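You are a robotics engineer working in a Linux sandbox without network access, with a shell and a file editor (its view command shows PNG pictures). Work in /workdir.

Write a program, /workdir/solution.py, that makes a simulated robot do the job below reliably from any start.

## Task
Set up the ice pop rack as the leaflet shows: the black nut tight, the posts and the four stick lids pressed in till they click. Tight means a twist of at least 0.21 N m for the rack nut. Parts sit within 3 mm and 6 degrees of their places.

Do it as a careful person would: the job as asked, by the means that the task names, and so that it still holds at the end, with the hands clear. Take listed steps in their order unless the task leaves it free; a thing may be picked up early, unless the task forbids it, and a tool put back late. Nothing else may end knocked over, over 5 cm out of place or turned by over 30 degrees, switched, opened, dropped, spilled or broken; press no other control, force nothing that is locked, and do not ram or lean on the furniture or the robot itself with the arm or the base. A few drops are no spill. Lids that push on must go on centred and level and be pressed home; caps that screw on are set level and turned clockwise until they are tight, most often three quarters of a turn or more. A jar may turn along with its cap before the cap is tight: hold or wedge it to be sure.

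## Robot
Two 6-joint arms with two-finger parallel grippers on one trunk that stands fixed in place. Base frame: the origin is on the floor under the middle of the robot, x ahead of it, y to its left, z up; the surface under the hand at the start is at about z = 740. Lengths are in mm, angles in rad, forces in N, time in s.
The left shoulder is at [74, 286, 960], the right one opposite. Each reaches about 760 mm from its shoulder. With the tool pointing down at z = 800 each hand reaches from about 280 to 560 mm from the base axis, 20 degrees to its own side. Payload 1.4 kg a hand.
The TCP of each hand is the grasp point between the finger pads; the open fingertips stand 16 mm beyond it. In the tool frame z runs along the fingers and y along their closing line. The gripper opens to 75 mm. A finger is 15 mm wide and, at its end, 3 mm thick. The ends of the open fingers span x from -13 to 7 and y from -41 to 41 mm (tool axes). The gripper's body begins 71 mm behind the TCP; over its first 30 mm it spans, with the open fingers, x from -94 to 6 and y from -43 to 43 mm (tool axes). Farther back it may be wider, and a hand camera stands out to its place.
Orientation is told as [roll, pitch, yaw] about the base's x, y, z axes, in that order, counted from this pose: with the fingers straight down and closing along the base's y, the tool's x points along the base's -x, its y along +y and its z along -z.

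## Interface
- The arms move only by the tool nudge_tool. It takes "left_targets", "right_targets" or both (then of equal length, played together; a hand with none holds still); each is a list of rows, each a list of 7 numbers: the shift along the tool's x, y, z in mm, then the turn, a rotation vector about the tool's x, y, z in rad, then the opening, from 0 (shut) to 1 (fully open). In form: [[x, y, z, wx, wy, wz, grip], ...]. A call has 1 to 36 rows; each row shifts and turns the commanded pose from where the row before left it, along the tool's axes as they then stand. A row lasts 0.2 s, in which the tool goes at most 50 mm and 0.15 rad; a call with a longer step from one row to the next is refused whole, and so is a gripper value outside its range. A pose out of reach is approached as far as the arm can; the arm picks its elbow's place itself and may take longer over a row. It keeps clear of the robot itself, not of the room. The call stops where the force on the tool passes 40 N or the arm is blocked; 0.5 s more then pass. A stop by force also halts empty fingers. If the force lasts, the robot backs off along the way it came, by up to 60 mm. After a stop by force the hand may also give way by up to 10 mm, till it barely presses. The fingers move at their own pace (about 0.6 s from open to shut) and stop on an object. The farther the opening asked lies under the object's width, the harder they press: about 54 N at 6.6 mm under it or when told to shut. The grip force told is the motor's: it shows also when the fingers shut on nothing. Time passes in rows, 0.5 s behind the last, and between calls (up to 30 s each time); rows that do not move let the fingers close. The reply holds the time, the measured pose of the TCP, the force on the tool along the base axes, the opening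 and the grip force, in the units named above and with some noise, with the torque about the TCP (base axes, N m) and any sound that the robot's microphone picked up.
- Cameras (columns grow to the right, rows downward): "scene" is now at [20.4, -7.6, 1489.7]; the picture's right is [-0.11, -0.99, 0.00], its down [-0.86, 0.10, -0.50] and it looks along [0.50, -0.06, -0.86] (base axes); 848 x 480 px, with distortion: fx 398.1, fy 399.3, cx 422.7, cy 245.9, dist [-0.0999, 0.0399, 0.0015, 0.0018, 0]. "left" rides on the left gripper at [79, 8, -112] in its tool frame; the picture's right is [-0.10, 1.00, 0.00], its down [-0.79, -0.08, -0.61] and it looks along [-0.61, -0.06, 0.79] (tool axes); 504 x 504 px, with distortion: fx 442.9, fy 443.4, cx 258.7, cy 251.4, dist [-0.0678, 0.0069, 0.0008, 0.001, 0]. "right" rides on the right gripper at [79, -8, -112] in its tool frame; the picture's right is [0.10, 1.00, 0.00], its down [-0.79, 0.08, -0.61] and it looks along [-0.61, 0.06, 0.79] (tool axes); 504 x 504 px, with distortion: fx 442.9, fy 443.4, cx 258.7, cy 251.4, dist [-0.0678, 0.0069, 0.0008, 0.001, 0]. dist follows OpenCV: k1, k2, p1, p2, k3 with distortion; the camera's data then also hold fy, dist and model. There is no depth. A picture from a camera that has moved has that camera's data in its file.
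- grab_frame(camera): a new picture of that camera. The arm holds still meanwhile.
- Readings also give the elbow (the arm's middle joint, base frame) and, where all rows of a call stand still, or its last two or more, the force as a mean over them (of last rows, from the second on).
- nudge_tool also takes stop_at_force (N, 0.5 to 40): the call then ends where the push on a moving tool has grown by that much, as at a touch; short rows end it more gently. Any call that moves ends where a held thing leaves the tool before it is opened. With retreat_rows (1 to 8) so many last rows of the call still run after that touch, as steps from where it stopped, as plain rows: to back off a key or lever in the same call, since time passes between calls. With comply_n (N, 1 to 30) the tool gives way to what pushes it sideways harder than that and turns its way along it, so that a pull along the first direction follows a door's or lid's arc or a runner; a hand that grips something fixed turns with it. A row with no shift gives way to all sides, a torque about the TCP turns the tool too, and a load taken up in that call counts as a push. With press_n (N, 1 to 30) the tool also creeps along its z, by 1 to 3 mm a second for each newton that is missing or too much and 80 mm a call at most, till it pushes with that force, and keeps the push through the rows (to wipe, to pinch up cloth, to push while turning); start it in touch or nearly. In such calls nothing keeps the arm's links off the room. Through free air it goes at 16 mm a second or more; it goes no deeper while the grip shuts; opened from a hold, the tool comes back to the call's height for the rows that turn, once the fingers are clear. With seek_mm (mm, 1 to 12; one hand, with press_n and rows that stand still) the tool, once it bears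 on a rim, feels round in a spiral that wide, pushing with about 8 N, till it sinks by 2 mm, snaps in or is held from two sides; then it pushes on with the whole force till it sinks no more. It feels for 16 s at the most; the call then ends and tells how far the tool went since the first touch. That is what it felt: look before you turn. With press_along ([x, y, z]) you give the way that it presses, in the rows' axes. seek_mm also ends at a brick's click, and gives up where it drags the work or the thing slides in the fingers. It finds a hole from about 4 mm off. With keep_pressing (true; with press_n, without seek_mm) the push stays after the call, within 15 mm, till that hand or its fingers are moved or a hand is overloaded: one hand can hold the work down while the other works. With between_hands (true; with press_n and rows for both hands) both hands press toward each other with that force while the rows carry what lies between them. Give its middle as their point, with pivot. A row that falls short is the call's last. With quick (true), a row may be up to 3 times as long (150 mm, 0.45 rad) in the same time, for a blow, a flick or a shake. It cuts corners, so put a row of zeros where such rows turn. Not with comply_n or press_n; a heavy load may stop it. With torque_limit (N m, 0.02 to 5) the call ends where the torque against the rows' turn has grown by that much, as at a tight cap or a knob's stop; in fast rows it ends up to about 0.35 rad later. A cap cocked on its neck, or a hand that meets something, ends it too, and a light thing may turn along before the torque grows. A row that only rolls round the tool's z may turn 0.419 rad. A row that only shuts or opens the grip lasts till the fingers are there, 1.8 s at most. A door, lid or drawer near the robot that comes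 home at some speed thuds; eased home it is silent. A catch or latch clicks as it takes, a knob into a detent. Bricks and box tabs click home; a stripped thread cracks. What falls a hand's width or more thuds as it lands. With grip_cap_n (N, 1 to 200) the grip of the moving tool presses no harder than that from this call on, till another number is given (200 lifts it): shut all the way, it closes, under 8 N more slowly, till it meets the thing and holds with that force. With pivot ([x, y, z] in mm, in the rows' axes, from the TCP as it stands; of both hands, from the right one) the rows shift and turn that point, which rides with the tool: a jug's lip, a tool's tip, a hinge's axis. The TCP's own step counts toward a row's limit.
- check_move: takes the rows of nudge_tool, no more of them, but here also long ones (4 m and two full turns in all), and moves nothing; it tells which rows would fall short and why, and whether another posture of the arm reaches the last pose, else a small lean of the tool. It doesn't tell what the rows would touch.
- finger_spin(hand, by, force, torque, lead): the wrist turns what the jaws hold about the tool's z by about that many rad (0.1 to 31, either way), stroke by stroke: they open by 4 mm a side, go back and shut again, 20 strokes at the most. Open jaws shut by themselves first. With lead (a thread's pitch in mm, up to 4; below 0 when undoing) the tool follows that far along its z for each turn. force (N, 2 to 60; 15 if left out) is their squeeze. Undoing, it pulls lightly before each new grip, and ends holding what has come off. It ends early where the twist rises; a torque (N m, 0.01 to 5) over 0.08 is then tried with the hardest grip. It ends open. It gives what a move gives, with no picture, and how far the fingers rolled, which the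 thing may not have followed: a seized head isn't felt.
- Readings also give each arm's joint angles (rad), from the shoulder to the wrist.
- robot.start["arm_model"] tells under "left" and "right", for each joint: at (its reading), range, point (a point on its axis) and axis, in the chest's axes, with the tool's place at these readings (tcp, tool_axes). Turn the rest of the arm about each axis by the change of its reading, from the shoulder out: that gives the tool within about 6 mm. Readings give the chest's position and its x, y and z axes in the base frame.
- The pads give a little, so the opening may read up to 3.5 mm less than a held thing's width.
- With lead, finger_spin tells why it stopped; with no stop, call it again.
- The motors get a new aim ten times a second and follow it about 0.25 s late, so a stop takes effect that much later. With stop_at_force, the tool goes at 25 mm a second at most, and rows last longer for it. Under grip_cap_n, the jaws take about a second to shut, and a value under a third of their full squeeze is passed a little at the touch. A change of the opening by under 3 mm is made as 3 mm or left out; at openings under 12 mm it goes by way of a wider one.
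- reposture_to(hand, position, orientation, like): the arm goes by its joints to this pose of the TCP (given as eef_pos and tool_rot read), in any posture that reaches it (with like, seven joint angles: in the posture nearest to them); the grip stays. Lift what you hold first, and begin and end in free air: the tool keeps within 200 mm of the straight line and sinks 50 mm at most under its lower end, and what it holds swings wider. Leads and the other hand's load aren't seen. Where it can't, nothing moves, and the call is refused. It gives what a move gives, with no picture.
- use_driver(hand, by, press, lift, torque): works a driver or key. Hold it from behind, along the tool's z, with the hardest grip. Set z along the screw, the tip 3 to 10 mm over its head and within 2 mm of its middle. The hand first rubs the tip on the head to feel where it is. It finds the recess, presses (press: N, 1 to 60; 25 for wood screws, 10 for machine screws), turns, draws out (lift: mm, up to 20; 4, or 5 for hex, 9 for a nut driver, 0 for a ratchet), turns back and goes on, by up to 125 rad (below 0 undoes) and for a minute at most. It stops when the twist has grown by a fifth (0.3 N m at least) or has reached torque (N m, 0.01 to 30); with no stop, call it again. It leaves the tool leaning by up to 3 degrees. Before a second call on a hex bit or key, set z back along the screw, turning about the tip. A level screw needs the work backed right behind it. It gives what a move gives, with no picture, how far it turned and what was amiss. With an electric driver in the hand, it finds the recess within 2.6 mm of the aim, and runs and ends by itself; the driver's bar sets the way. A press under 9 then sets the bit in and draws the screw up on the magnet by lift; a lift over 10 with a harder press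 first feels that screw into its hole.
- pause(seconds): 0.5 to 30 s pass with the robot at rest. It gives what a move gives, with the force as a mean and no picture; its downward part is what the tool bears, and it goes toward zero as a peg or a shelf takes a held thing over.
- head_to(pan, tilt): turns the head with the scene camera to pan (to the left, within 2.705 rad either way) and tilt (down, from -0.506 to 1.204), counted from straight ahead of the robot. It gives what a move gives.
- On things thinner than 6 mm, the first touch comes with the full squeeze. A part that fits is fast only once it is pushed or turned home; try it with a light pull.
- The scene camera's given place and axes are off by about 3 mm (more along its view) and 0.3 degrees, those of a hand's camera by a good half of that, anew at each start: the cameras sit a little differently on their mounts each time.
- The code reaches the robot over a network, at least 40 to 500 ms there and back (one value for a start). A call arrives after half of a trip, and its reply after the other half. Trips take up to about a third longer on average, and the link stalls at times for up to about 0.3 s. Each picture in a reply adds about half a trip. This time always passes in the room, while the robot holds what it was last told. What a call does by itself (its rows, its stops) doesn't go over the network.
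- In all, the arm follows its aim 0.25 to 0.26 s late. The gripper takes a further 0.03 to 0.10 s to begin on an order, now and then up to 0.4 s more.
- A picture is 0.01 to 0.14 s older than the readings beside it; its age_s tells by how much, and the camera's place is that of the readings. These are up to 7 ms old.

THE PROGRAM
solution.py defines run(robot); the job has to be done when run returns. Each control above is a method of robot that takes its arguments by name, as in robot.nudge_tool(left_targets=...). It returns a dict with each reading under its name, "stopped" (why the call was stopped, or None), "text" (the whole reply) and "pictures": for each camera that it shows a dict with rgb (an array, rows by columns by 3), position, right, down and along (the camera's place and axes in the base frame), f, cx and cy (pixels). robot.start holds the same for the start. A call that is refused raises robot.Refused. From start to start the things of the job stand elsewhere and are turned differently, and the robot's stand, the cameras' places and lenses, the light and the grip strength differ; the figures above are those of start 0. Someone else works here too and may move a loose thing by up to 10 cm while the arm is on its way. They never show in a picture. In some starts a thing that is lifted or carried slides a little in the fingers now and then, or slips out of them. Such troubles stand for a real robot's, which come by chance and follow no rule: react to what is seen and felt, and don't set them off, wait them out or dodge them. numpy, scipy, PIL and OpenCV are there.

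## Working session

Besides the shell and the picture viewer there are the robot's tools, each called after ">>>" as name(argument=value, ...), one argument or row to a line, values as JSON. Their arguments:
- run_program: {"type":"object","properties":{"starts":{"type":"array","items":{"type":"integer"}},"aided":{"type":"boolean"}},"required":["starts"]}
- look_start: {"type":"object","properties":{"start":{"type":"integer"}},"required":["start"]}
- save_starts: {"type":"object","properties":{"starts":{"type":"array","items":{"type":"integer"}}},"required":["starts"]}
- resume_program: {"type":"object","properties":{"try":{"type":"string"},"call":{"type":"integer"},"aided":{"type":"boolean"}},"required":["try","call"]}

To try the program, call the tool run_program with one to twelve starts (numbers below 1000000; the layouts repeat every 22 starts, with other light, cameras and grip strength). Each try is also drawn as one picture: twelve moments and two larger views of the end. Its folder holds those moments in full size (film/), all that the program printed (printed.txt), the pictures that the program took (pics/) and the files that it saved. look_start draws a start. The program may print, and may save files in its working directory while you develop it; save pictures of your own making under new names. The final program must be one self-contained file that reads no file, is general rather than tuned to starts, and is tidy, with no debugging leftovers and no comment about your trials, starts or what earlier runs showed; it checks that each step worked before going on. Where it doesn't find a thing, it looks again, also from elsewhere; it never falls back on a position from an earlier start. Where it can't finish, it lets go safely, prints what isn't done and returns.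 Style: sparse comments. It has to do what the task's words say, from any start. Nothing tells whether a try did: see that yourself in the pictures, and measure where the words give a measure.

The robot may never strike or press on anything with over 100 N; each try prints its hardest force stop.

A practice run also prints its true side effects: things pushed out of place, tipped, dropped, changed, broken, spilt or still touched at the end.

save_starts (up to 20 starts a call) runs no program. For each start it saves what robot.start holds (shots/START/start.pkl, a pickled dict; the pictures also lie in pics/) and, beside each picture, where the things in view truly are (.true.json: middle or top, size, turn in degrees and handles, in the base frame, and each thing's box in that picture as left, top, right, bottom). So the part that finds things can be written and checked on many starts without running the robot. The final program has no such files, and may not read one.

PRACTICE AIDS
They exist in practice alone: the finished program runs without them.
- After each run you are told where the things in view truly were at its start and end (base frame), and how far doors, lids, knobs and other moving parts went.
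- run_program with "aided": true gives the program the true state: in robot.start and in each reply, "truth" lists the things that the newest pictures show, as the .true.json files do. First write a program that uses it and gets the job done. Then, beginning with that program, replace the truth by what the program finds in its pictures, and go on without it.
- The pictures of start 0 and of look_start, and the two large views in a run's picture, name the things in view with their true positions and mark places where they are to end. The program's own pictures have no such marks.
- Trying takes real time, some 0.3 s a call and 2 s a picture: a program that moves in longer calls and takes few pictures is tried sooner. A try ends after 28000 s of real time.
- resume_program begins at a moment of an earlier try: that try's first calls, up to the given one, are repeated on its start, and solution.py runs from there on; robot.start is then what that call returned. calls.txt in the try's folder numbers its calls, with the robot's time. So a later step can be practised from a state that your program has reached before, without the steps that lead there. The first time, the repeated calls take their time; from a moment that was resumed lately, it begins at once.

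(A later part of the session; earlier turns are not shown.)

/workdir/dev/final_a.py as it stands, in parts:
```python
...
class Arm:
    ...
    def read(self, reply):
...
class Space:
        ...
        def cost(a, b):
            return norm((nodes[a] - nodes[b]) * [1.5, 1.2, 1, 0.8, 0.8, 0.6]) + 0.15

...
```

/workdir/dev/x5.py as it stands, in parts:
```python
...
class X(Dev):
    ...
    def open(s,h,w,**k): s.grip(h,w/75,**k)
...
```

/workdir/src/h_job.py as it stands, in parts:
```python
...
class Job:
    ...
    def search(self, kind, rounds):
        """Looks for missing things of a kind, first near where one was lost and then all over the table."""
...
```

View /tmp/m1.png

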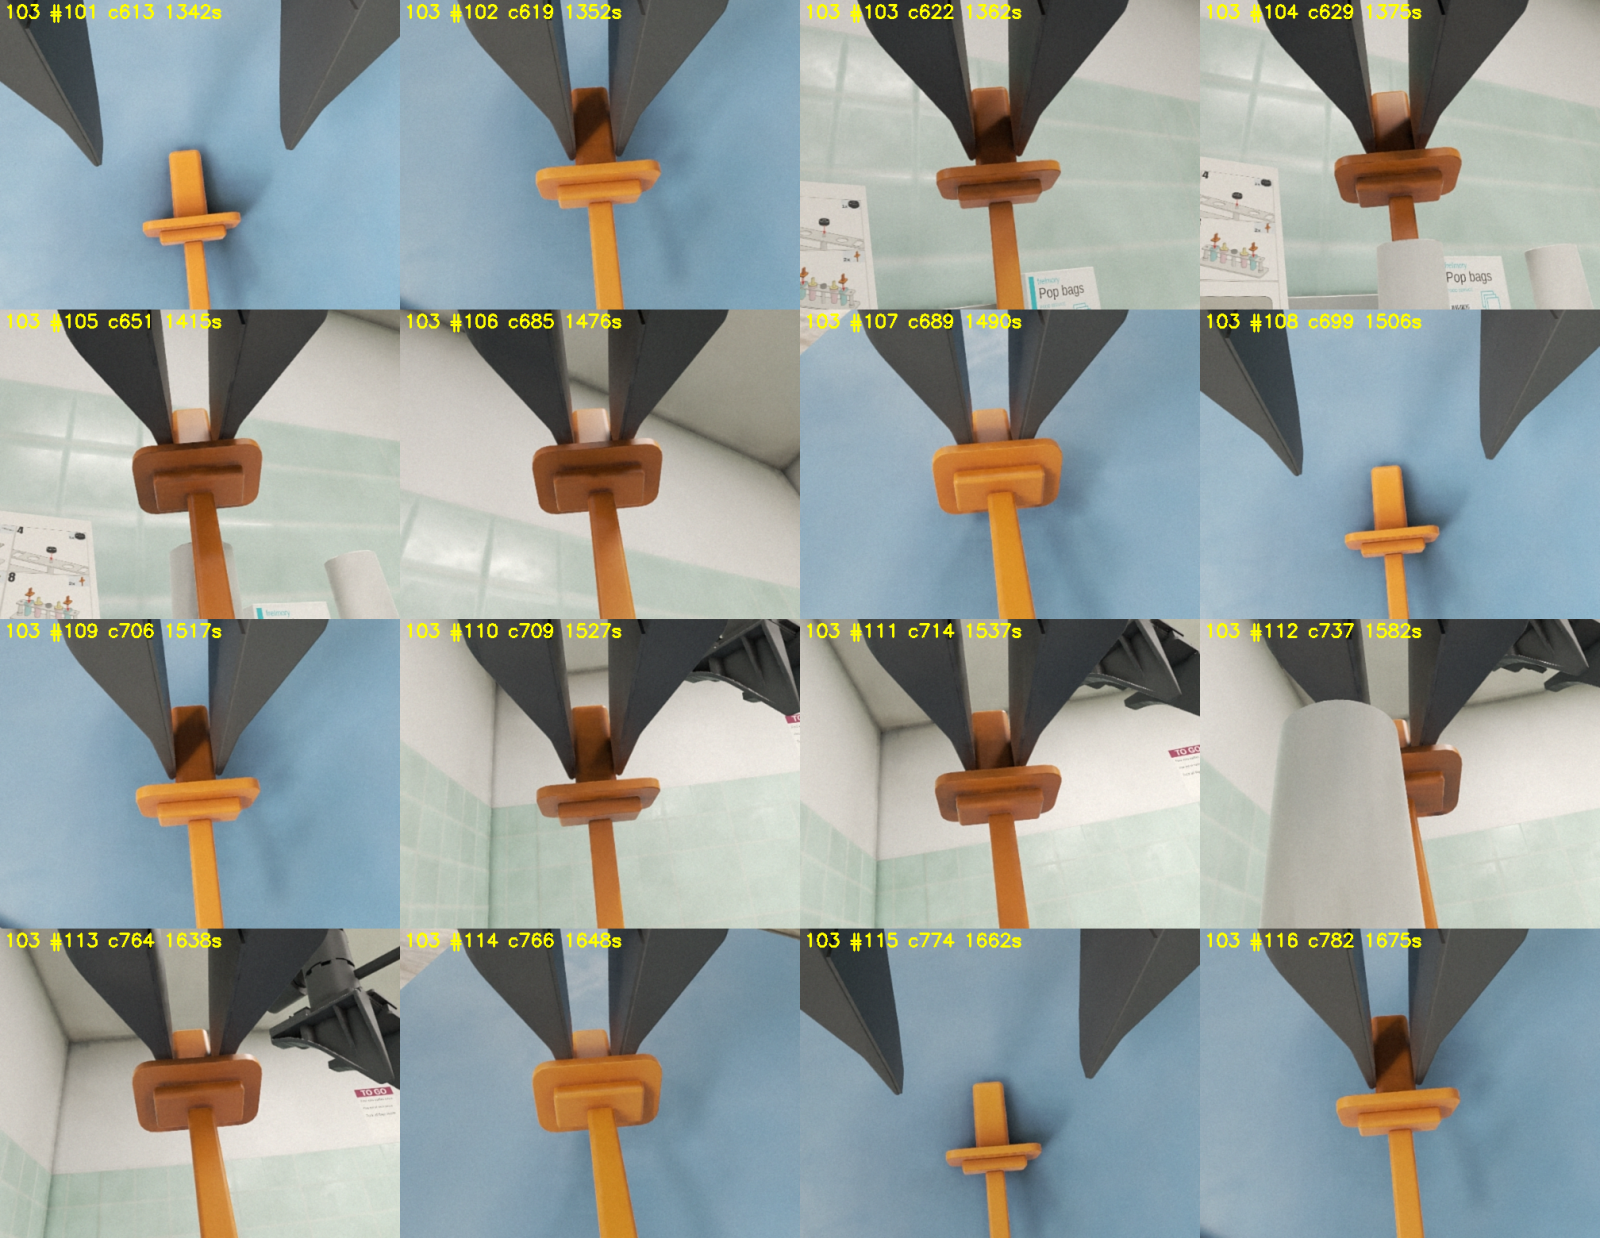

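View /tmp/m2.png

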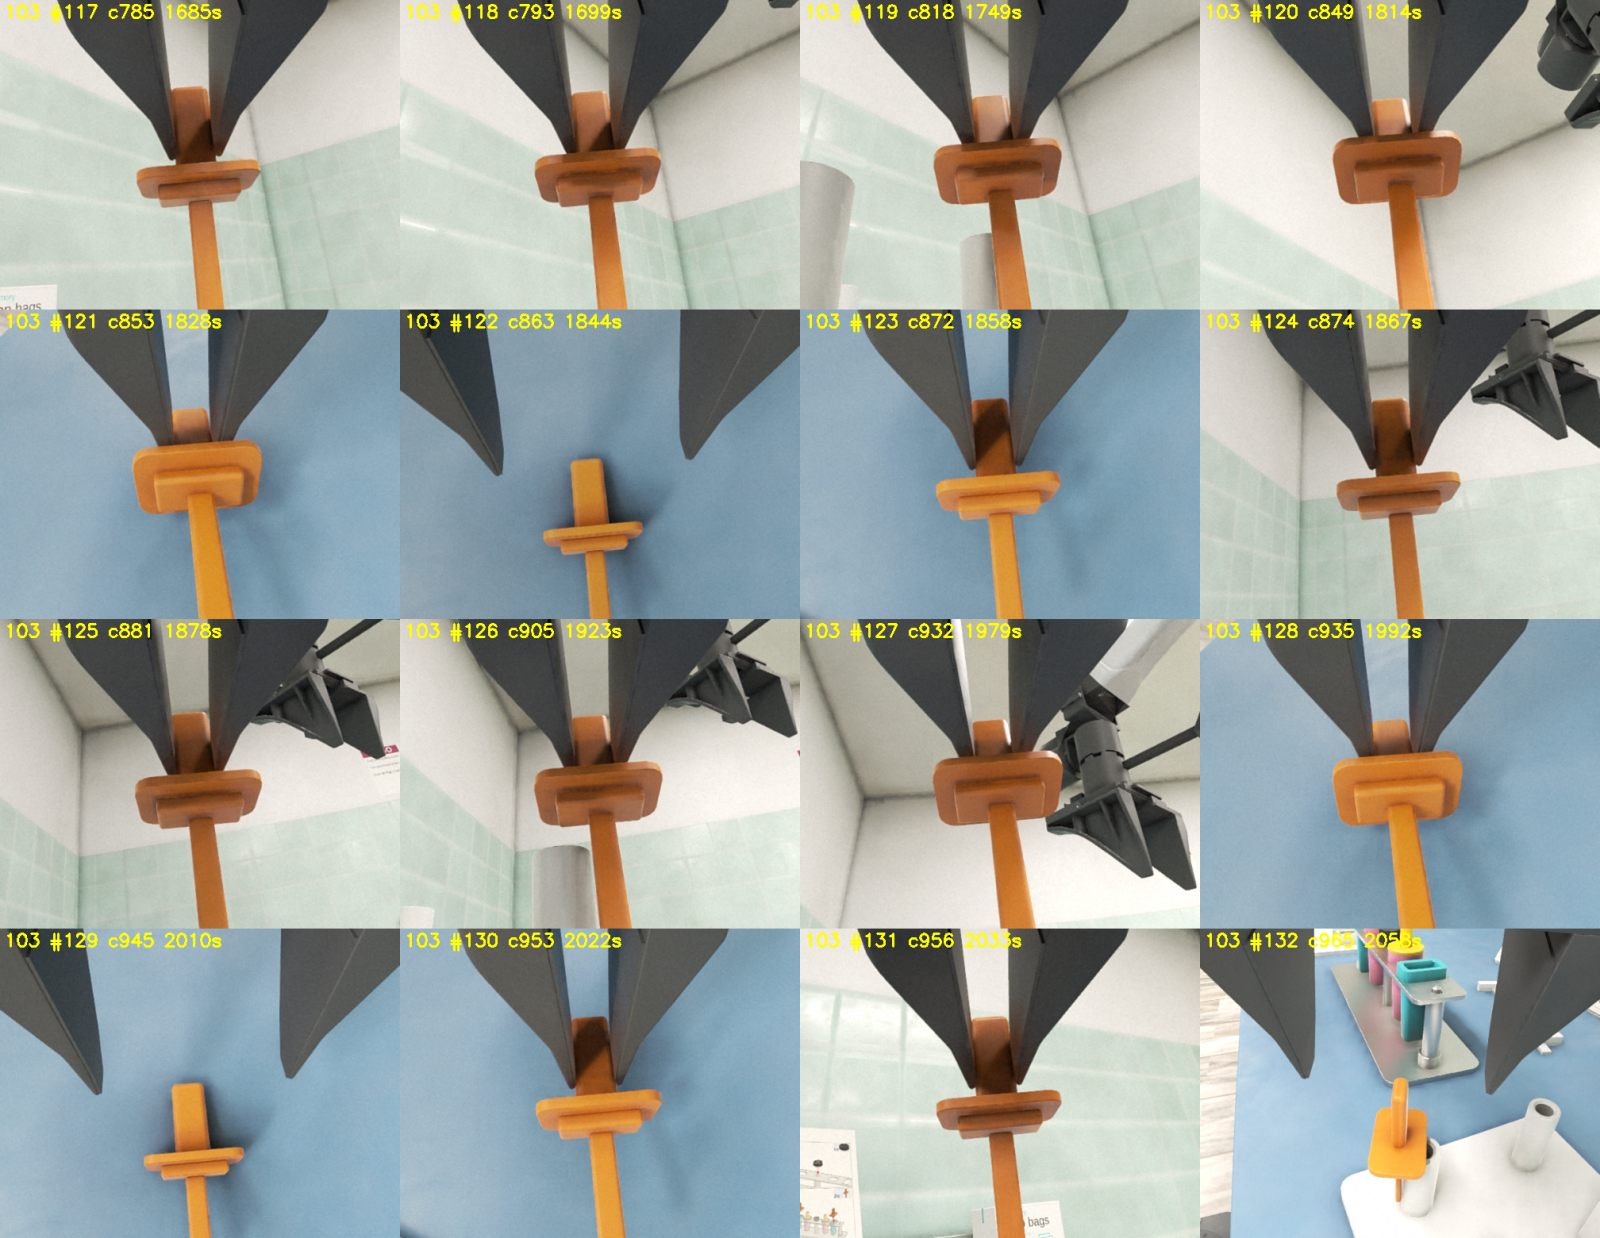

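```bash
cd /workdir; cat dev/lg.sh; ls runs | grep -E "^(019|021|023)"; grep -h "SETBACK" runs/02[13]_*/log.txt runs/019_*/log.txt | sed 's/.*SETBACK//' | sort | uniq -c | sort -rn; W=170 sh dev/lg.sh 023_start69 400 440 | head -70
```

```text
# sh dev/lg.sh RUN FROM TO [lag] : compact log
awk -v a=$2 -v b=$3 '$1>=a && $1<=b' /workdir/runs/$1/log.txt | sed -E 's/  +/ /g; s/\[ /[/g; s/; the commanded pose.*//; s/stopped in row ([0-9]+) \([a-z]+ hand\):/STOP\1/; s/grip_c=200//; s/stop_a=10/s/' | if [ -z "$4" ]; then sed -E 's/lag \[[^]]*\] \[[^]]*\] //'; else cat; fi | cut -c1-${W:-170}
019_start22
019_start23
019_start24
019_start25
019_start26
019_start27
019_start33
019_start34
019_start39
021_start29
021_start31
021_start36
021_start38
021_start40
021_start44
021_start45
021_start46
021_start49
021_start57
023_start69
023_start70
023_start72
023_start74
023_start76
023_start77
023_start78
023_start81
023_start83
023_start85
     11  a post was not found
     10  a round lid was not found
      9  the right arm does not get through
      9  the post cannot be brought to its place
      7  the right arm is held back
      4  the round lid lies otherwise than expected
      4  the right arm finds no free way
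      3  the round lid is not where it was
      2  the right arm was stopped: stopped in row 14 (right hand): the held thing left the tool; the commanded pose is now the measured one
      2  the post has slipped
      2  the plate does not go in
      2  the left arm was stopped: stopped in row 7 (left hand): the held thing left the tool; the commanded pose is now the measured one
      2  the left arm does not get through
      2  the flat lid has turned in the hand
      1  there is no place for the flat lid as it is held
      1  the right arm was stopped: stopped in row 9 (right hand): the held thing left the tool; the commanded pose is now the measured one
      1  the right arm was stopped: stopped in row 36 (right hand): the held thing left the tool; the commanded pose is now the measured one
      1  the right arm was stopped: stopped in row 28 (right hand): the held thing left the tool; the commanded pose is now the measured one
      1  the right arm was stopped: stopped in row 24 (right hand): the held thing left the tool; the commanded pose is now the measured one
      1  the right arm was stopped: stopped in row 18 (right hand): the held thing left the tool; the commanded pose is now the measured one
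      1  the right arm was stopped: stopped in row 11 (right hand): the held thing left the tool; the commanded pose is now the measured one
      1  the right arm was stopped: stopped in row 10 (right hand): the force on the tool passed its limit at 40 N (the readings are from after the stop); the commanded pose is now the measured one
      1  the post is not where it was
      1  the plate has turned in the hand
      1  the plate has slipped
      1  the left arm was stopped: stopped in row 4 (left hand): the held thing left the tool; the commanded pose is now the measured one
      1  the left arm was stopped: stopped in row 3 (left hand): the held thing left the tool; the commanded pose is now the measured one
      1  the left arm was stopped: stopped in row 11 (left hand): the held thing left the tool; the commanded pose is now the measured one
      1  the left arm is held back
      1  the flat mold has slipped
      1  the flat mold does not sit right
      1  the flat lid does not go in
      1  the flat lid cannot be brought to its place
      1  something stands too close to the round lid
      1  a move was refused: row 1 steps farther than a row can; nothing moved
400 826.4 - r 9 at [360.2 -104.7 934.7] F [-0.3 0.4 0.3] Tz 0.00 w 12.5 held [362.5 -105.7 899.4] 
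401 827.7 - r 3 at [359.2 -104.4 934.2] F [-0.6 0.2 -0.6] Tz 0.02 w 12.5 held [361.2 -105.1 898.8] 
402 829.4 - r 5 at [358.1 -104.2 923.4] F [-0.6 -0.3 -1.4] Tz 0.02 w 12.5 held [359.8 -105.1 888. ] s 
403 832.0 - r 9 at [358.3 -104.5 889.7] F [-1.5 -0.7 -0.3] Tz 0.03 w 12.5 held [360. -105.2 854.3] s 
404 832.0 look 0.9s base 0.71 d0.7; lid board 0.86 d1.0; round lid 0.84 d0.0;
405 834.5 - r 3 at [358.9 -104.7 882.7] F [0. 0.6 0.2] Tz 0.00 w 12.5 held [360.9 -105.4 847.4] 
406 836.0 - r 4 at [358.9 -104.7 874.1] F [0.2 -1.1 1.9] Tz 0.00 w 12.5 held [360.9 -105.5 838.7] s 
406 836.0 J.press right
407 837.4 - r 3 at [359.7 -106.2 872.9] F [0.4 0.2 9.1] Tz 0.00 w 12.5 held [361.8 -106.9 837.5] 
408 838.7 - r 3 at [359.6 -106.3 872.2] F [0.2 0.7 12.1] Tz 0.01 w 12.5 held [361.7 -107.1 836.8] 
409 839.6 - r 1 at [359.4 -105.7 871.5] F [-0.6 -0.1 16.7] Tz 0.00 w 12.5 held [361.5 -106.6 836.1] 
410 841.0 - r 3 at [359.7 -106.4 870.7] F [-0.6 1.2 19.8] Tz 0.02 w 12.5 held [362. -107.6 835.4] heard: snap 
411 842.5 - r 4 at [360. -106. 872.7] F [0.3 0.2 6.5] Tz -0.01 w 12.5 held [362.3 -106.9 837.4] 
412 843.4 - r 1 at [359.9 -105.8 872.9] F [0.1 -0.1 2.1] Tz -0.01 w 12.5 held [362.3 -106.8 837.6] 
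413 844.5 - r 1 at [359.7 -106.1 872.3] F [-0.1 0.1 -0.1] Tz 0.01 w 22.4 held [362. -107.1 837. ]  
414 846.5 - r 6 at [351.8 -101.9 929.4] F [0.1 0.3 -1.2] Tz 0.00 w 22.4 
414 846.5 STATE [('round lid', 54.0)] cpu 85
414 846.5 J.install flat lid
414 846.5 J.pick flat lid[385.6 474.5 758.1] l107 left w18 pitch80 skew0 cost6.0
415 852.9 - r 13 at [200.7 -492.1 980.8] F [0.5 -0.4 0.2] Tz 0.00 w 74.7 
416 856.9 - l 16 at [339. 503.3 819.4] F [0.7 -0.5 0.5] Tz -0.03 w 75.0 
417 856.9 look 0.2s flat lid 0.91 d1.0;
418 858.5 - l 1 at [339.1 502.3 818.9] F [0.3 -1.1 0.1] Tz -0.02 w 31.7  
419 859.4 - l 1 at [338. 502.3 815.3] F [-0.1 -0.9 0.1] Tz 0.01 w 31.7 
420 861.3 - l 6 at [354.9 494.1 779.3] F [-0.3 -0.5 0.4] Tz 0.01 w 31.7 
421 863.6 - l 6 at [361.2 488.9 761. ] F [0.1 -0.6 1.7] Tz -0.04 w 31.7 s 
422 864.8 - l 1 at [361.4 488.8 761.3] F [-0.8 0.1 -1. ] Tz 0.04 w 15.7  
423 866.3 - l 4 at [361. 488.5 784.4] F [-0.2 0. -0.6] Tz 0.02 w 15.7 held [385.2 474.3 781.4] 
424 866.3 look 0.5s flat lid 0.92 d1.2;
424 866.3 J.put flat lid[385.5 474.6 782.9] l107 left w18 pitch80 skew0 cost6.0 base[360.8 52.1 840.1] l0 False
425 874.9 - l 35 at [362.3 62.2 939. ] F [0.2 0.2 0.1] Tz 0.01 w 15.5 held [362.7 52.2 911.9] 
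425 874.9 J.lower left base[360.8 52.1 840.1] l0
426 874.9 look 0.6s flat lid 0.90 d0.4;
427 877.4 - l 4 at [360.8 62.7 925.1] F [-0.2 0.2 0. ] Tz 0.01 w 15.5 held [360.9 52.6 898.1] 
428 879.1 - l 5 at [360.4 62.7 914.8] F [-1.6 0.9 0.5] Tz 0.02 w 17.0 held [360.6 52.4 887.9] s 
429 881.6 - l 9 at [359.3 62.7 882.2] F [-0.3 -0.2 1.4] Tz 0.04 w 17.0 held [359.3 52.4 855.2] s 
430 881.6 look 0.9s base 0.74 d1.6; flat lid 0.71 d0.1;
431 884.2 - l 3 at [360.9 62.5 873.6] F [0. 0.5 0.8] Tz 0.00 w 17.0 held [360.9 52.2 846.6] 
432 885.7 - l 4 at [360.7 63. 867.4] F [-0.1 1.2 2.7] Tz -0.02 w 17.0 held [360.8 52.6 840.5] s 
433 886.6 - l 1 at [360.7 63.4 867.7] F [-0.2 0.1 0.6] Tz -0.01 w 17.0 held [360.8 53. 840.8] 
434 887.8 - l 1 at [360.7 63.3 867.8] F [-0.3 0.2 0.4] Tz -0.04 w 25.9 held [360.8 52.9 840.9]  
435 889.7 - l 6 at [363.2 122.6 875.6] F [-1.4 -0.3 0.5] Tz 0.04 w 25.9 
435 889.7 J.pick flat lid[360.7 52.4 838.2] l0 right w8 pitch20 skew0 cost0.5
436 895.3 - l 23 at [204.9 465.9 977.9] F [1. 0.5 -0.6] Tz -0.04 w 75.0 
437 899.7 - r 18 at [336.7 52.6 930.7] F [-1.5 -1.3 0.1] Tz 0.04 w 74.7 
438 899.7 look 0.3s base 0.60 d1.4; flat lid 0.90 d2.8;
439 901.7 - r 1 at [337. 51.9 930.3] F [0.1 0.2 1. ] Tz -0.01 w 22.4  
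440 903.6 - r 6 at [351. 51.9 893.4] F [-0.7 -0.2 0.6] Tz -0.04 w 22.4 
```

```bash
cd /workdir; cat src/b_shapes.py | sed -n 1,256p
```

```text
# ---------------------------------------------------------------- shapes

RING = 24

# A prism or cone along z; a section is a radius or (half length, half width, corner radius).
Block = namedtuple("Block", "z0 z1 section top x y hole", defaults=(None, 0.0, 0.0, False))


def half_sizes(section):
    return np.array((section,) * 3 if np.isscalar(section) else section, float)


def ring(section):
    a, b, r = half_sizes(section)
    n = RING // 4
    if a == b == r:
        t, a, b, r = (np.arange(n) + 0.5) / n * np.pi / 2, *[r * 1.005] * 3
    else:
        t = np.linspace(0, np.pi / 2, n)
    quarter = np.c_[a - r + r * np.cos(t), b - r + r * np.sin(t)]
    return np.vstack([quarter, quarter[::-1] * [-1, 1], -quarter, quarter[::-1] * [1, -1]])


def moved(blocks, x, z):
    return [b._replace(z0=b.z0 + z, z1=b.z1 + z, x=b.x + x) for b in blocks]


def hole(z0, z1, section, x=0.0, y=0.0):
    return Block(z0, z1, section, None, x, y, True)


def tube(z0, z1, outer, inner, x=0.0, y=0.0):
    return [Block(z0, z1, outer, None, x, y), hole(z0, z1, inner, x, y)]


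Outline = namedtuple("Outline", "points tangents middles weights holes")


class Shape:
    def __init__(self, blocks, squeeze=np.eye(3)):
        self.blocks, self.roughness = blocks, 0.3
        self.holes = np.array([b.hole for b in blocks])
        self.cavities = np.array([b.hole and b.top is not None for b in blocks])
        self.rings = np.array([
            [np.c_[ring(section) + (b.x, b.y), np.full(RING, z)]
             for z, section in ((b.z0, b.section), (b.z1, b.top or b.section))]
            for b in blocks
        ]) @ squeeze
        low, high = self.rings[:, 0], self.rings[:, 1]
        sides = unit(np.cross(np.roll(low + high, -1, 1) - low - high, high - low))
        caps = np.broadcast_to([[0, 0, -1.0], [0, 0, 1.0]], (len(blocks), 2, 3))
        self.normals = np.concatenate([sides, caps], 1)
        self.offsets = np.c_[(sides * low).sum(-1), -low[:, 0, Z], high[:, 0, Z]]
        self.middles = self.rings.mean((1, 2))
        self.radii = norm(self.rings - self.middles[:, None, None], axis=-1).max((1, 2))
        self.hulls = self.rings[~self.holes].reshape(-1, 2 * RING, 3)
        self.corners = self.hulls.reshape(-1, 3)
        self.middle = (self.corners.min(0) + self.corners.max(0)) / 2
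        self.radius = norm(self.corners - self.middle, axis=1).max()

    def hides(self, points, eye):
        """Which points the shape hides from the eye."""
        for normals, offsets in zip(self.normals[self.cavities], self.offsets[self.cavities]):
            mouth = points + (eye - points) * (offsets[-1] - points[:, Z:]) / (eye[Z] - points[:, Z:])
            inside = (np.array([points, mouth]) @ normals.T < offsets + 0.2).all((0, 2))
            points = np.where(inside[:, None], mouth, points)
        rays = eye - points
        to_middle = self.middles - points[:, None]
        along = np.maximum(np.einsum("nsk,nk->ns", to_middle, unit(rays)), 0)
        n, s = np.nonzero(((to_middle**2).sum(-1) - along**2 < self.radii**2) & ~self.holes)
        height = np.einsum("mfk,mk->mf", self.normals[s], points[n]) - self.offsets[s] + 0.1
        slope = np.einsum("mfk,mk->mf", self.normals[s], rays[n])
        t = -height / np.where(np.abs(slope) < 1e-9, 1e-9, slope)
        enters = np.where(slope < 0, t, 0).max(1, initial=0)
        hidden = np.zeros(len(points), bool)
        hidden[n[enters < np.where(slope < 0, 1, t).min(1, initial=1)]] = True
        return hidden

    def clearance(self, balls):
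        """Roughly how far the balls stay from each solid block."""
        solid = ~self.holes
        heights = np.einsum("sfk,...nk->...nsf", self.normals[solid], balls[..., :3]) - self.offsets[solid]
        return (heights.max(-1) - balls[..., 3:]).min(-2)

    def outline(self, eye, step):
        """Points on the edges that face the eye, step rad apart; creases weigh less than contours."""
        front = self.normals @ eye > self.offsets
        sides, caps, solid = front[:, None, :RING], front[:, RING:, None], ~self.holes[:, None, None]
        rims = np.where(solid, np.where(sides & caps, 0.4, sides | caps), 1.0 * caps)
        rims[self.cavities, 0] = 2 * rims[self.cavities, 1]
        uprights = (sides != np.roll(sides, 1, -1)) & solid
        weights = np.concatenate([rims, uprights], 1)
        starts = np.concatenate([self.rings, self.rings[:, :1]], 1)[weights > 0]
        ends = np.concatenate([np.roll(self.rings, -1, 2), self.rings[:, 1:]], 1)[weights > 0]
        lengths = norm(unit(starts - eye) - unit(ends - eye), axis=1)
        total = np.cumsum(lengths)
        marks = np.arange(step / 2, total[-1], step)
        e = np.searchsorted(total, marks)
        points = ends[e] + (starts - ends)[e] * ((total[e] - marks) / lengths[e])[:, None]
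        block = np.nonzero(weights)[0][e]
        middles = self.middles[block]
        middles = np.where(self.holes[block, None], points + (points - middles) * [1, 1, 0], middles)
        return Outline(points, unit(ends - starts)[e], middles, weights[weights > 0][e], self.holes[block])

    @cached_property
    def slices(self):
        """The blocks cut into short pieces."""
        pieces = []
        for low, high in self.rings[~self.holes]:
            cuts = np.linspace(low, high, int((high[0, Z] - low[0, Z]) / 9) + 2)
            pieces += [np.vstack(pair) for pair in zip(cuts, cuts[1:])]
        return np.array(pieces)

    @cached_property
    def balls(self):
        """Small balls (x, y, z, radius) on the skin."""
        points = []
        for piece in self.slices.reshape(-1, RING, 3):
            for a, b in zip(piece, np.roll(piece, -1, 0)):
                points += list(np.linspace(a, b, int(norm(b - a) / 8) + 1, endpoint=False))
        points = np.array(points)
        points = points[np.unique(np.round(points / 10), axis=0, return_index=True)[1]]
        return np.c_[points, np.full(len(points), 1.0)]


BOTH = (-1, 1)
POST_X, ROUND_X, FLAT_X = 142.0, 54.0, 103.0
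BOARD, REST = 7.7, 14.0
HOLDERS = ((0.0, -80.0), (-50.0, -80.0))
TUBES = [(36.0 * s, 48.0 * t) for s in BOTH for t in BOTH]

SHAPES = {kind: Shape(blocks) for kind, blocks in {
    "base": [Block(0, BOARD, (165, 55, 14.4)), Block(BOARD, 88, 7.7), Block(88, 106, 3.9)]
    + [b for s in BOTH for b in tube(BOARD, 21, 12, 6.4, s * POST_X)],
    "plate": tube(0, 5, (156, 28, 8.7), 4.5) + [
        hole(0, 5, section, s * x) for s in BOTH
        for x, section in ((POST_X, 4.9), (ROUND_X, 16.5), (FLAT_X, (11.5, 20.3, 0.3)))],
    "plate rest": [Block(0, 5, (100, 6, 0.3))] + [Block(0, REST, (5, 28, 0.3), x=80 * s) for s in BOTH],
    "mold board": [Block(0, BOARD, (80, 125, 12.4))]
    + [b for s in BOTH for b in tube(BOARD, 29.6, 19, 15.8, 39 * s, 79.2)]
    + [b for s in BOTH for b in tube(BOARD, 29.6, (14, 23, 0.3), (10, 19, 0.3), 38 * s)]
    + [b for at in HOLDERS for b in tube(BOARD, 19.5, 9.5, 6.5, *at)],
    "lid board": [Block(0, BOARD, (75, 95, 12))] + [b for at in TUBES for b in tube(BOARD, 66, 10.9, 6.3, *at)],
    "post": [Block(0, 11, 5.9), Block(11, 78, 8.8), Block(78, 86.6, 4.4), Block(86.6, 88, 4.4, 3.1)],
    "nut": tube(0, 5, 9, 4.2) + tube(5, 22, 14.4, 4.2),
    "round mold": [Block(0, 76, 12.5, 16.5), Block(76, 88, 20), Block(2.5, 88, 10, 14, hole=True)],
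    "flat mold": [Block(0, 76, (8, 16.9, 3.5), (11.4, 19.8, 3.5)), Block(76, 88, (15, 23.7, 5.7)),
                  Block(2.5, 88, (5.6, 14.5, 2), (8.8, 17.6, 2.5), hole=True)],
    "round lid": [Block(-49.7, 1.2, 3.1), Block(1.2, 7.1, 13), Block(7.1, 10.9, 20.9), Block(10.9, 50, 7)],
    "flat lid": [Block(-49.6, 1.2, (1.5, 5, 0.6)), Block(1.2, 7.1, (7.7, 16.9, 0.6)),
                 Block(7.1, 11, (15.9, 24.8, 6.9)), Block(11, 49.8, (3.9, 8.9, 2.5))],
}.items()}
SHAPES["nut"].roughness = 0.6  # its lobes are left out

TINTS = {"nut": "black", "round mold": "pink", "flat mold": "teal", "round lid": "yellow", "flat lid": "orange",
         "post": "grey"}

# Places on the base, in the leaflet's order: x and z when seated, how far above that the part is let go, the
# heights above that at which it has to find an opening, and the height under which it counts as in.
Seat = namedtuple("Seat", "xs z drop gates stall")
SEATS = {
    "post": Seat((-POST_X, POST_X), 10, 2.5, (8.5,), 4),
    "plate": Seat((0.0,), 88, 0, (18, 9.5), 3.5),
    "nut": Seat((0.0,), 93, 7, (6,), 4.5),
    "round mold": Seat((-ROUND_X, ROUND_X), 17, 8, (68,), 20),
    "flat mold": Seat((-FLAT_X, FLAT_X), 17, 8, (68,), 20),
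    "round lid": Seat((-ROUND_X, ROUND_X), 97.9, 2, (55, 4), 1.5),
    "flat lid": Seat((-FLAT_X, FLAT_X), 97.9, 2, (55, 4), 1.5),
}
CLICKING = ("post", "round lid", "flat lid")


def rack_shape(seated):
    parts = [b for kind, x in seated for b in moved(SHAPES[kind].blocks, x, SEATS[kind].z)]
    return Shape(SHAPES["base"].blocks + parts)


@cache
def held_shape(kind, width):
    """A flat lid gives while it is held by the edges of its handle."""
    if kind == "flat lid" and 12 < width < 17:
        return Shape(SHAPES[kind].blocks, np.diag([1, width / 17, 1]))
    return SHAPES[kind]


def is_round(kind):
    return np.isscalar(SHAPES[kind].blocks[0].section)


def on_plane(kind, pose):
    return shift(z=-apply(pose, SHAPES[kind].corners)[:, Z].min()) @ pose


@cache
def rests(kind):
    """The poses in which a part can rest on the plane z = 0."""
    poses = []
    for face in spin(Z, np.array([0.0] if is_round(kind) else [0, np.pi / 2])):
        corners = apply(face, SHAPES[kind].corners)
        profile = cv2.convexHull(np.float32(corners[:, [X, Z]]))[:, 0]
        for a, b in zip(profile, np.roll(profile, -1, 0)):
            if norm(b - a) > 15 and a[0] + b[0] > -0.1:
                poses.append(on_plane(kind, spin(Y, np.arctan2(*(b - a)[::-1])) @ face))
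    return poses


def headings(kind, rest, count):
    """The turns about the vertical that make a resting part look different."""
    turns = np.arange(count) * 2 * np.pi / count
    return turns if abs(rest[Z, Z]) < 0.99 else turns[:1 if is_round(kind) else count // 2]


@cache
def attitudes(kind, tumbled):
    """Poses of a part on the plane z = 0 in all headings: at rest, or also tumbled against something."""
    poses = list(rests(kind))
    if tumbled:
        leans, rolls = lattice(rad(np.arange(20, 170, 20)), np.arange(1 if is_round(kind) else 4) * np.pi / 4)
        poses += [on_plane(kind, pose) for pose in spin(Y, leans) @ spin(Z, rolls)]
    return np.array([spin(Z, turn) @ pose for pose in poses for turn in headings(kind, pose, 24)])


# A finger from its tip back: z, x of its back edge, thickness. Its front edge is at x = 8.
FINGER = np.array([(16, -7, 3), (10, -13, 4.5), (0, -22, 7), (-20, -40, 12.5), (-38, -65, 18), (-50, -100, 22),
                   (-62, -100, 26)], float)
PAD, CAMERA = np.array([0.0, 0.0, 10.0]), np.array([79.0, 0.0, -112.0])


def finger_balls():
    balls = []
    for z in (14.5, 10, 4, -3, -12, -23, -36, -51):
        back, thickness = (np.interp(-z, -FINGER[:, 0], FINGER[:, k]) for k in (1, 2))
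        r = thickness / 2
        count = int((8 - back) / max(7, 2 * r)) + 2
        balls += [(x, r, z, r) for x in np.linspace(back + r, 8 - r, count)]
    return np.array(balls)


FINGER_BALLS = finger_balls()
HAND_BALLS = np.array(
    [(x, y, -74, 12) for x in (-84, -63, -42, -21, -1) for y in (-35, -12, 12, 35)]
    + [(-44, 0, z, 31) for z in (-112, -140, -170)] + [(-80, y, -98, 15) for y in (-18, 18)]
    + [(x, 0, -122, 9) for x in (0, 20, 40, 60)] + [(88, 0, -122, 9)], float)
ARM_BALLS = ((2, (150, 0, 55), 34), (2, (200, 0, 60), 34), (3, (0, 0, 0), 42), (3, (66, 0, -WRIST_DROP), 36))


def hand_balls(width):
    finger = FINGER_BALLS + [0, width / 2, 0, 0]
    return np.vstack([finger, finger * [1, -1, 1, 1], HAND_BALLS])


def carry(pose, balls):
    points = apply(pose, balls[:, :3])
    return np.concatenate([points, np.broadcast_to(balls[:, 3:], points.shape[:-1] + (1,))], -1)
```

```bash
cd /workdir; cat > /tmp/st.py <<'E'
import glob, re, collections
rows=[]
for f in sorted(glob.glob('/workdir/runs/01[79]_*/log.txt')+glob.glob('/workdir/runs/02[13]_*/log.txt')):
    L=open(f).read().split('\n'); i=0
    for i,l in enumerate(L):
        m=re.search(r'J\.put (\w+(?: \w+)?)\[.*?\] l(\d+) (\w+) w(\d+) pitch(\d+) skew(\d) cost[\d.]+ (\w+(?: \w+)?)\[',l)
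        if not m: continue
        kind,_,arm,w,pitch,skew,host=m.groups()
        depth=len(re.match(r'\s*\d+\s+[\d.]+( +)',l).group(1))
        seen=0; looks=0; pecks=0; sb=''; inl=False; maxF=0
        for l2 in L[i+1:]:
            mm=re.match(r'\s*\d+\s+[\d.]+( +)',l2)
            if not mm: continue
            if len(mm.group(1))<=depth: break
            if 'J.lower' in l2: inl=True
            if 'J.press' in l2: inl=False
            if 'SETBACK' in l2: sb=l2.split('SETBACK')[1][:40]
            if inl and ' look ' in l2:
                looks+=1
                if looks==1: seen = (host+' ') in l2.split('BAD')[0]
            if inl and 'stop_a' in l2 and 'stopped in' in l2: pecks+=1
        rows.append((kind,host,int(pitch),int(w),seen,looks,pecks,sb,f.split('/')[3],l.split()[0]))
agg=collections.defaultdict(list)
for r in rows:
    if r[1]!='table': agg[(r[0],r[1],bool(r[4]))].append(r)
for k in sorted(agg):
    v=agg[k]; print(k,len(v),'stops/put %.2f'%(sum(r[6] for r in v)/len(v)),'setbacks',sum(bool(r[7]) for r in v), 'pitches',dict(sorted(collections.Counter(r[2] for r in v).items())))
for r in rows:
    if r[1]!='table' and (r[6]>2 or r[7]): print(r)
E
python /tmp/st.py
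```

```text
('flat lid', 'base', False) 12 stops/put 0.00 setbacks 2 pitches {40: 2, 50: 3, 80: 7}
('flat lid', 'base', True) 43 stops/put 0.05 setbacks 0 pitches {10: 21, 20: 16, 30: 2, 50: 1, 60: 3}
('flat lid', 'lid board', False) 28 stops/put 0.32 setbacks 4 pitches {80: 28}
('flat lid', 'lid board', True) 7 stops/put 0.00 setbacks 0 pitches {50: 1, 60: 1, 70: 5}
('flat mold', 'base', False) 24 stops/put 0.00 setbacks 0 pitches {20: 4, 30: 4, 40: 9, 50: 4, 60: 1, 70: 2}
('flat mold', 'base', True) 17 stops/put 0.00 setbacks 0 pitches {0: 1, 10: 7, 20: 5, 30: 2, 40: 2}
('nut', 'base', True) 20 stops/put 0.20 setbacks 0 pitches {0: 4, 10: 4, 20: 7, 30: 2, 40: 2, 50: 1}
('plate', 'base', False) 5 stops/put 0.20 setbacks 5 pitches {17: 1, 33: 1, 42: 2, 50: 1}
('plate', 'base', True) 21 stops/put 0.71 setbacks 1 pitches {17: 1, 25: 18, 33: 1, 42: 1}
('post', 'base', False) 11 stops/put 0.00 setbacks 2 pitches {0: 4, 10: 2, 30: 1, 50: 3, 60: 1}
('post', 'base', True) 38 stops/put 0.16 setbacks 0 pitches {0: 22, 10: 4, 30: 9, 50: 2, 70: 1}
('post', 'mold board', False) 1 stops/put 0.00 setbacks 0 pitches {70: 1}
('round lid', 'base', False) 17 stops/put 0.06 setbacks 1 pitches {60: 2, 70: 2, 80: 8, 90: 5}
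('round lid', 'base', True) 58 stops/put 0.02 setbacks 0 pitches {10: 27, 20: 10, 30: 3, 40: 1, 60: 17}
('round lid', 'lid board', True) 5 stops/put 0.00 setbacks 0 pitches {70: 5}
('round mold', 'base', False) 12 stops/put 0.00 setbacks 2 pitches {30: 3, 40: 3, 50: 4, 60: 1, 80: 1}
('round mold', 'base', True) 30 stops/put 0.00 setbacks 0 pitches {0: 2, 10: 8, 20: 16, 30: 3, 40: 1}
('flat lid', 'lid board', 80, 18, False, 3, 5, ' the flat lid does not go in', '021_start29', '554')
('post', 'base', 30, 18, 0, 0, 0, ' the right arm was stopped: stopped in r', '021_start36', '35')
('round mold', 'base', 40, 40, 0, 0, 0, ' the left arm was stopped: stopped in ro', '021_start40', '223')
('plate', 'base', 25, 23, True, 2, 3, '', '021_start46', '117')
('post', 'base', 10, 18, 0, 0, 0, ' the left arm was stopped: stopped in ro', '021_start49', '98')
('plate', 'base', 42, 23, True, 4, 6, ' the plate does not go in', '021_start49', '168')
('plate', 'base', 42, 23, False, 1, 0, ' the plate has turned in the hand', '021_start49', '240')
('plate', 'base', 42, 23, False, 3, 1, ' the plate does not go in', '021_start49', '245')
('plate', 'base', 33, 23, 0, 0, 0, ' the right arm was stopped: stopped in r', '021_start49', '327')
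('round mold', 'base', 50, 40, 0, 0, 0, ' the left arm was stopped: stopped in ro', '021_start49', '525')
('round lid', 'base', 60, 14, 0, 0, 0, ' the right arm does not get through', '023_start72', '328')
('flat lid', 'base', 80, 18, 0, 0, 0, ' the right arm does not get through', '023_start76', '499')
('plate', 'base', 17, 23, 0, 0, 0, ' the right arm does not get through', '023_start78', '103')
('plate', 'base', 50, 23, 0, 0, 0, ' the right arm does not get through', '023_start78', '119')
('flat lid', 'base', 80, 18, 0, 0, 0, ' the left arm does not get through', '023_start78', '550')
('flat lid', 'lid board', 80, 18, 0, 0, 0, ' the right arm does not get through', '023_start78', '684')
('plate', 'base', 25, 42, True, 4, 3, '', '023_start81', '104')
('flat lid', 'lid board', 80, 18, 0, 0, 0, ' the left arm does not get through', '023_start81', '602')
('flat lid', 'lid board', 80, 18, 0, 0, 0, ' the right arm does not get through', '023_start83', '415')
```

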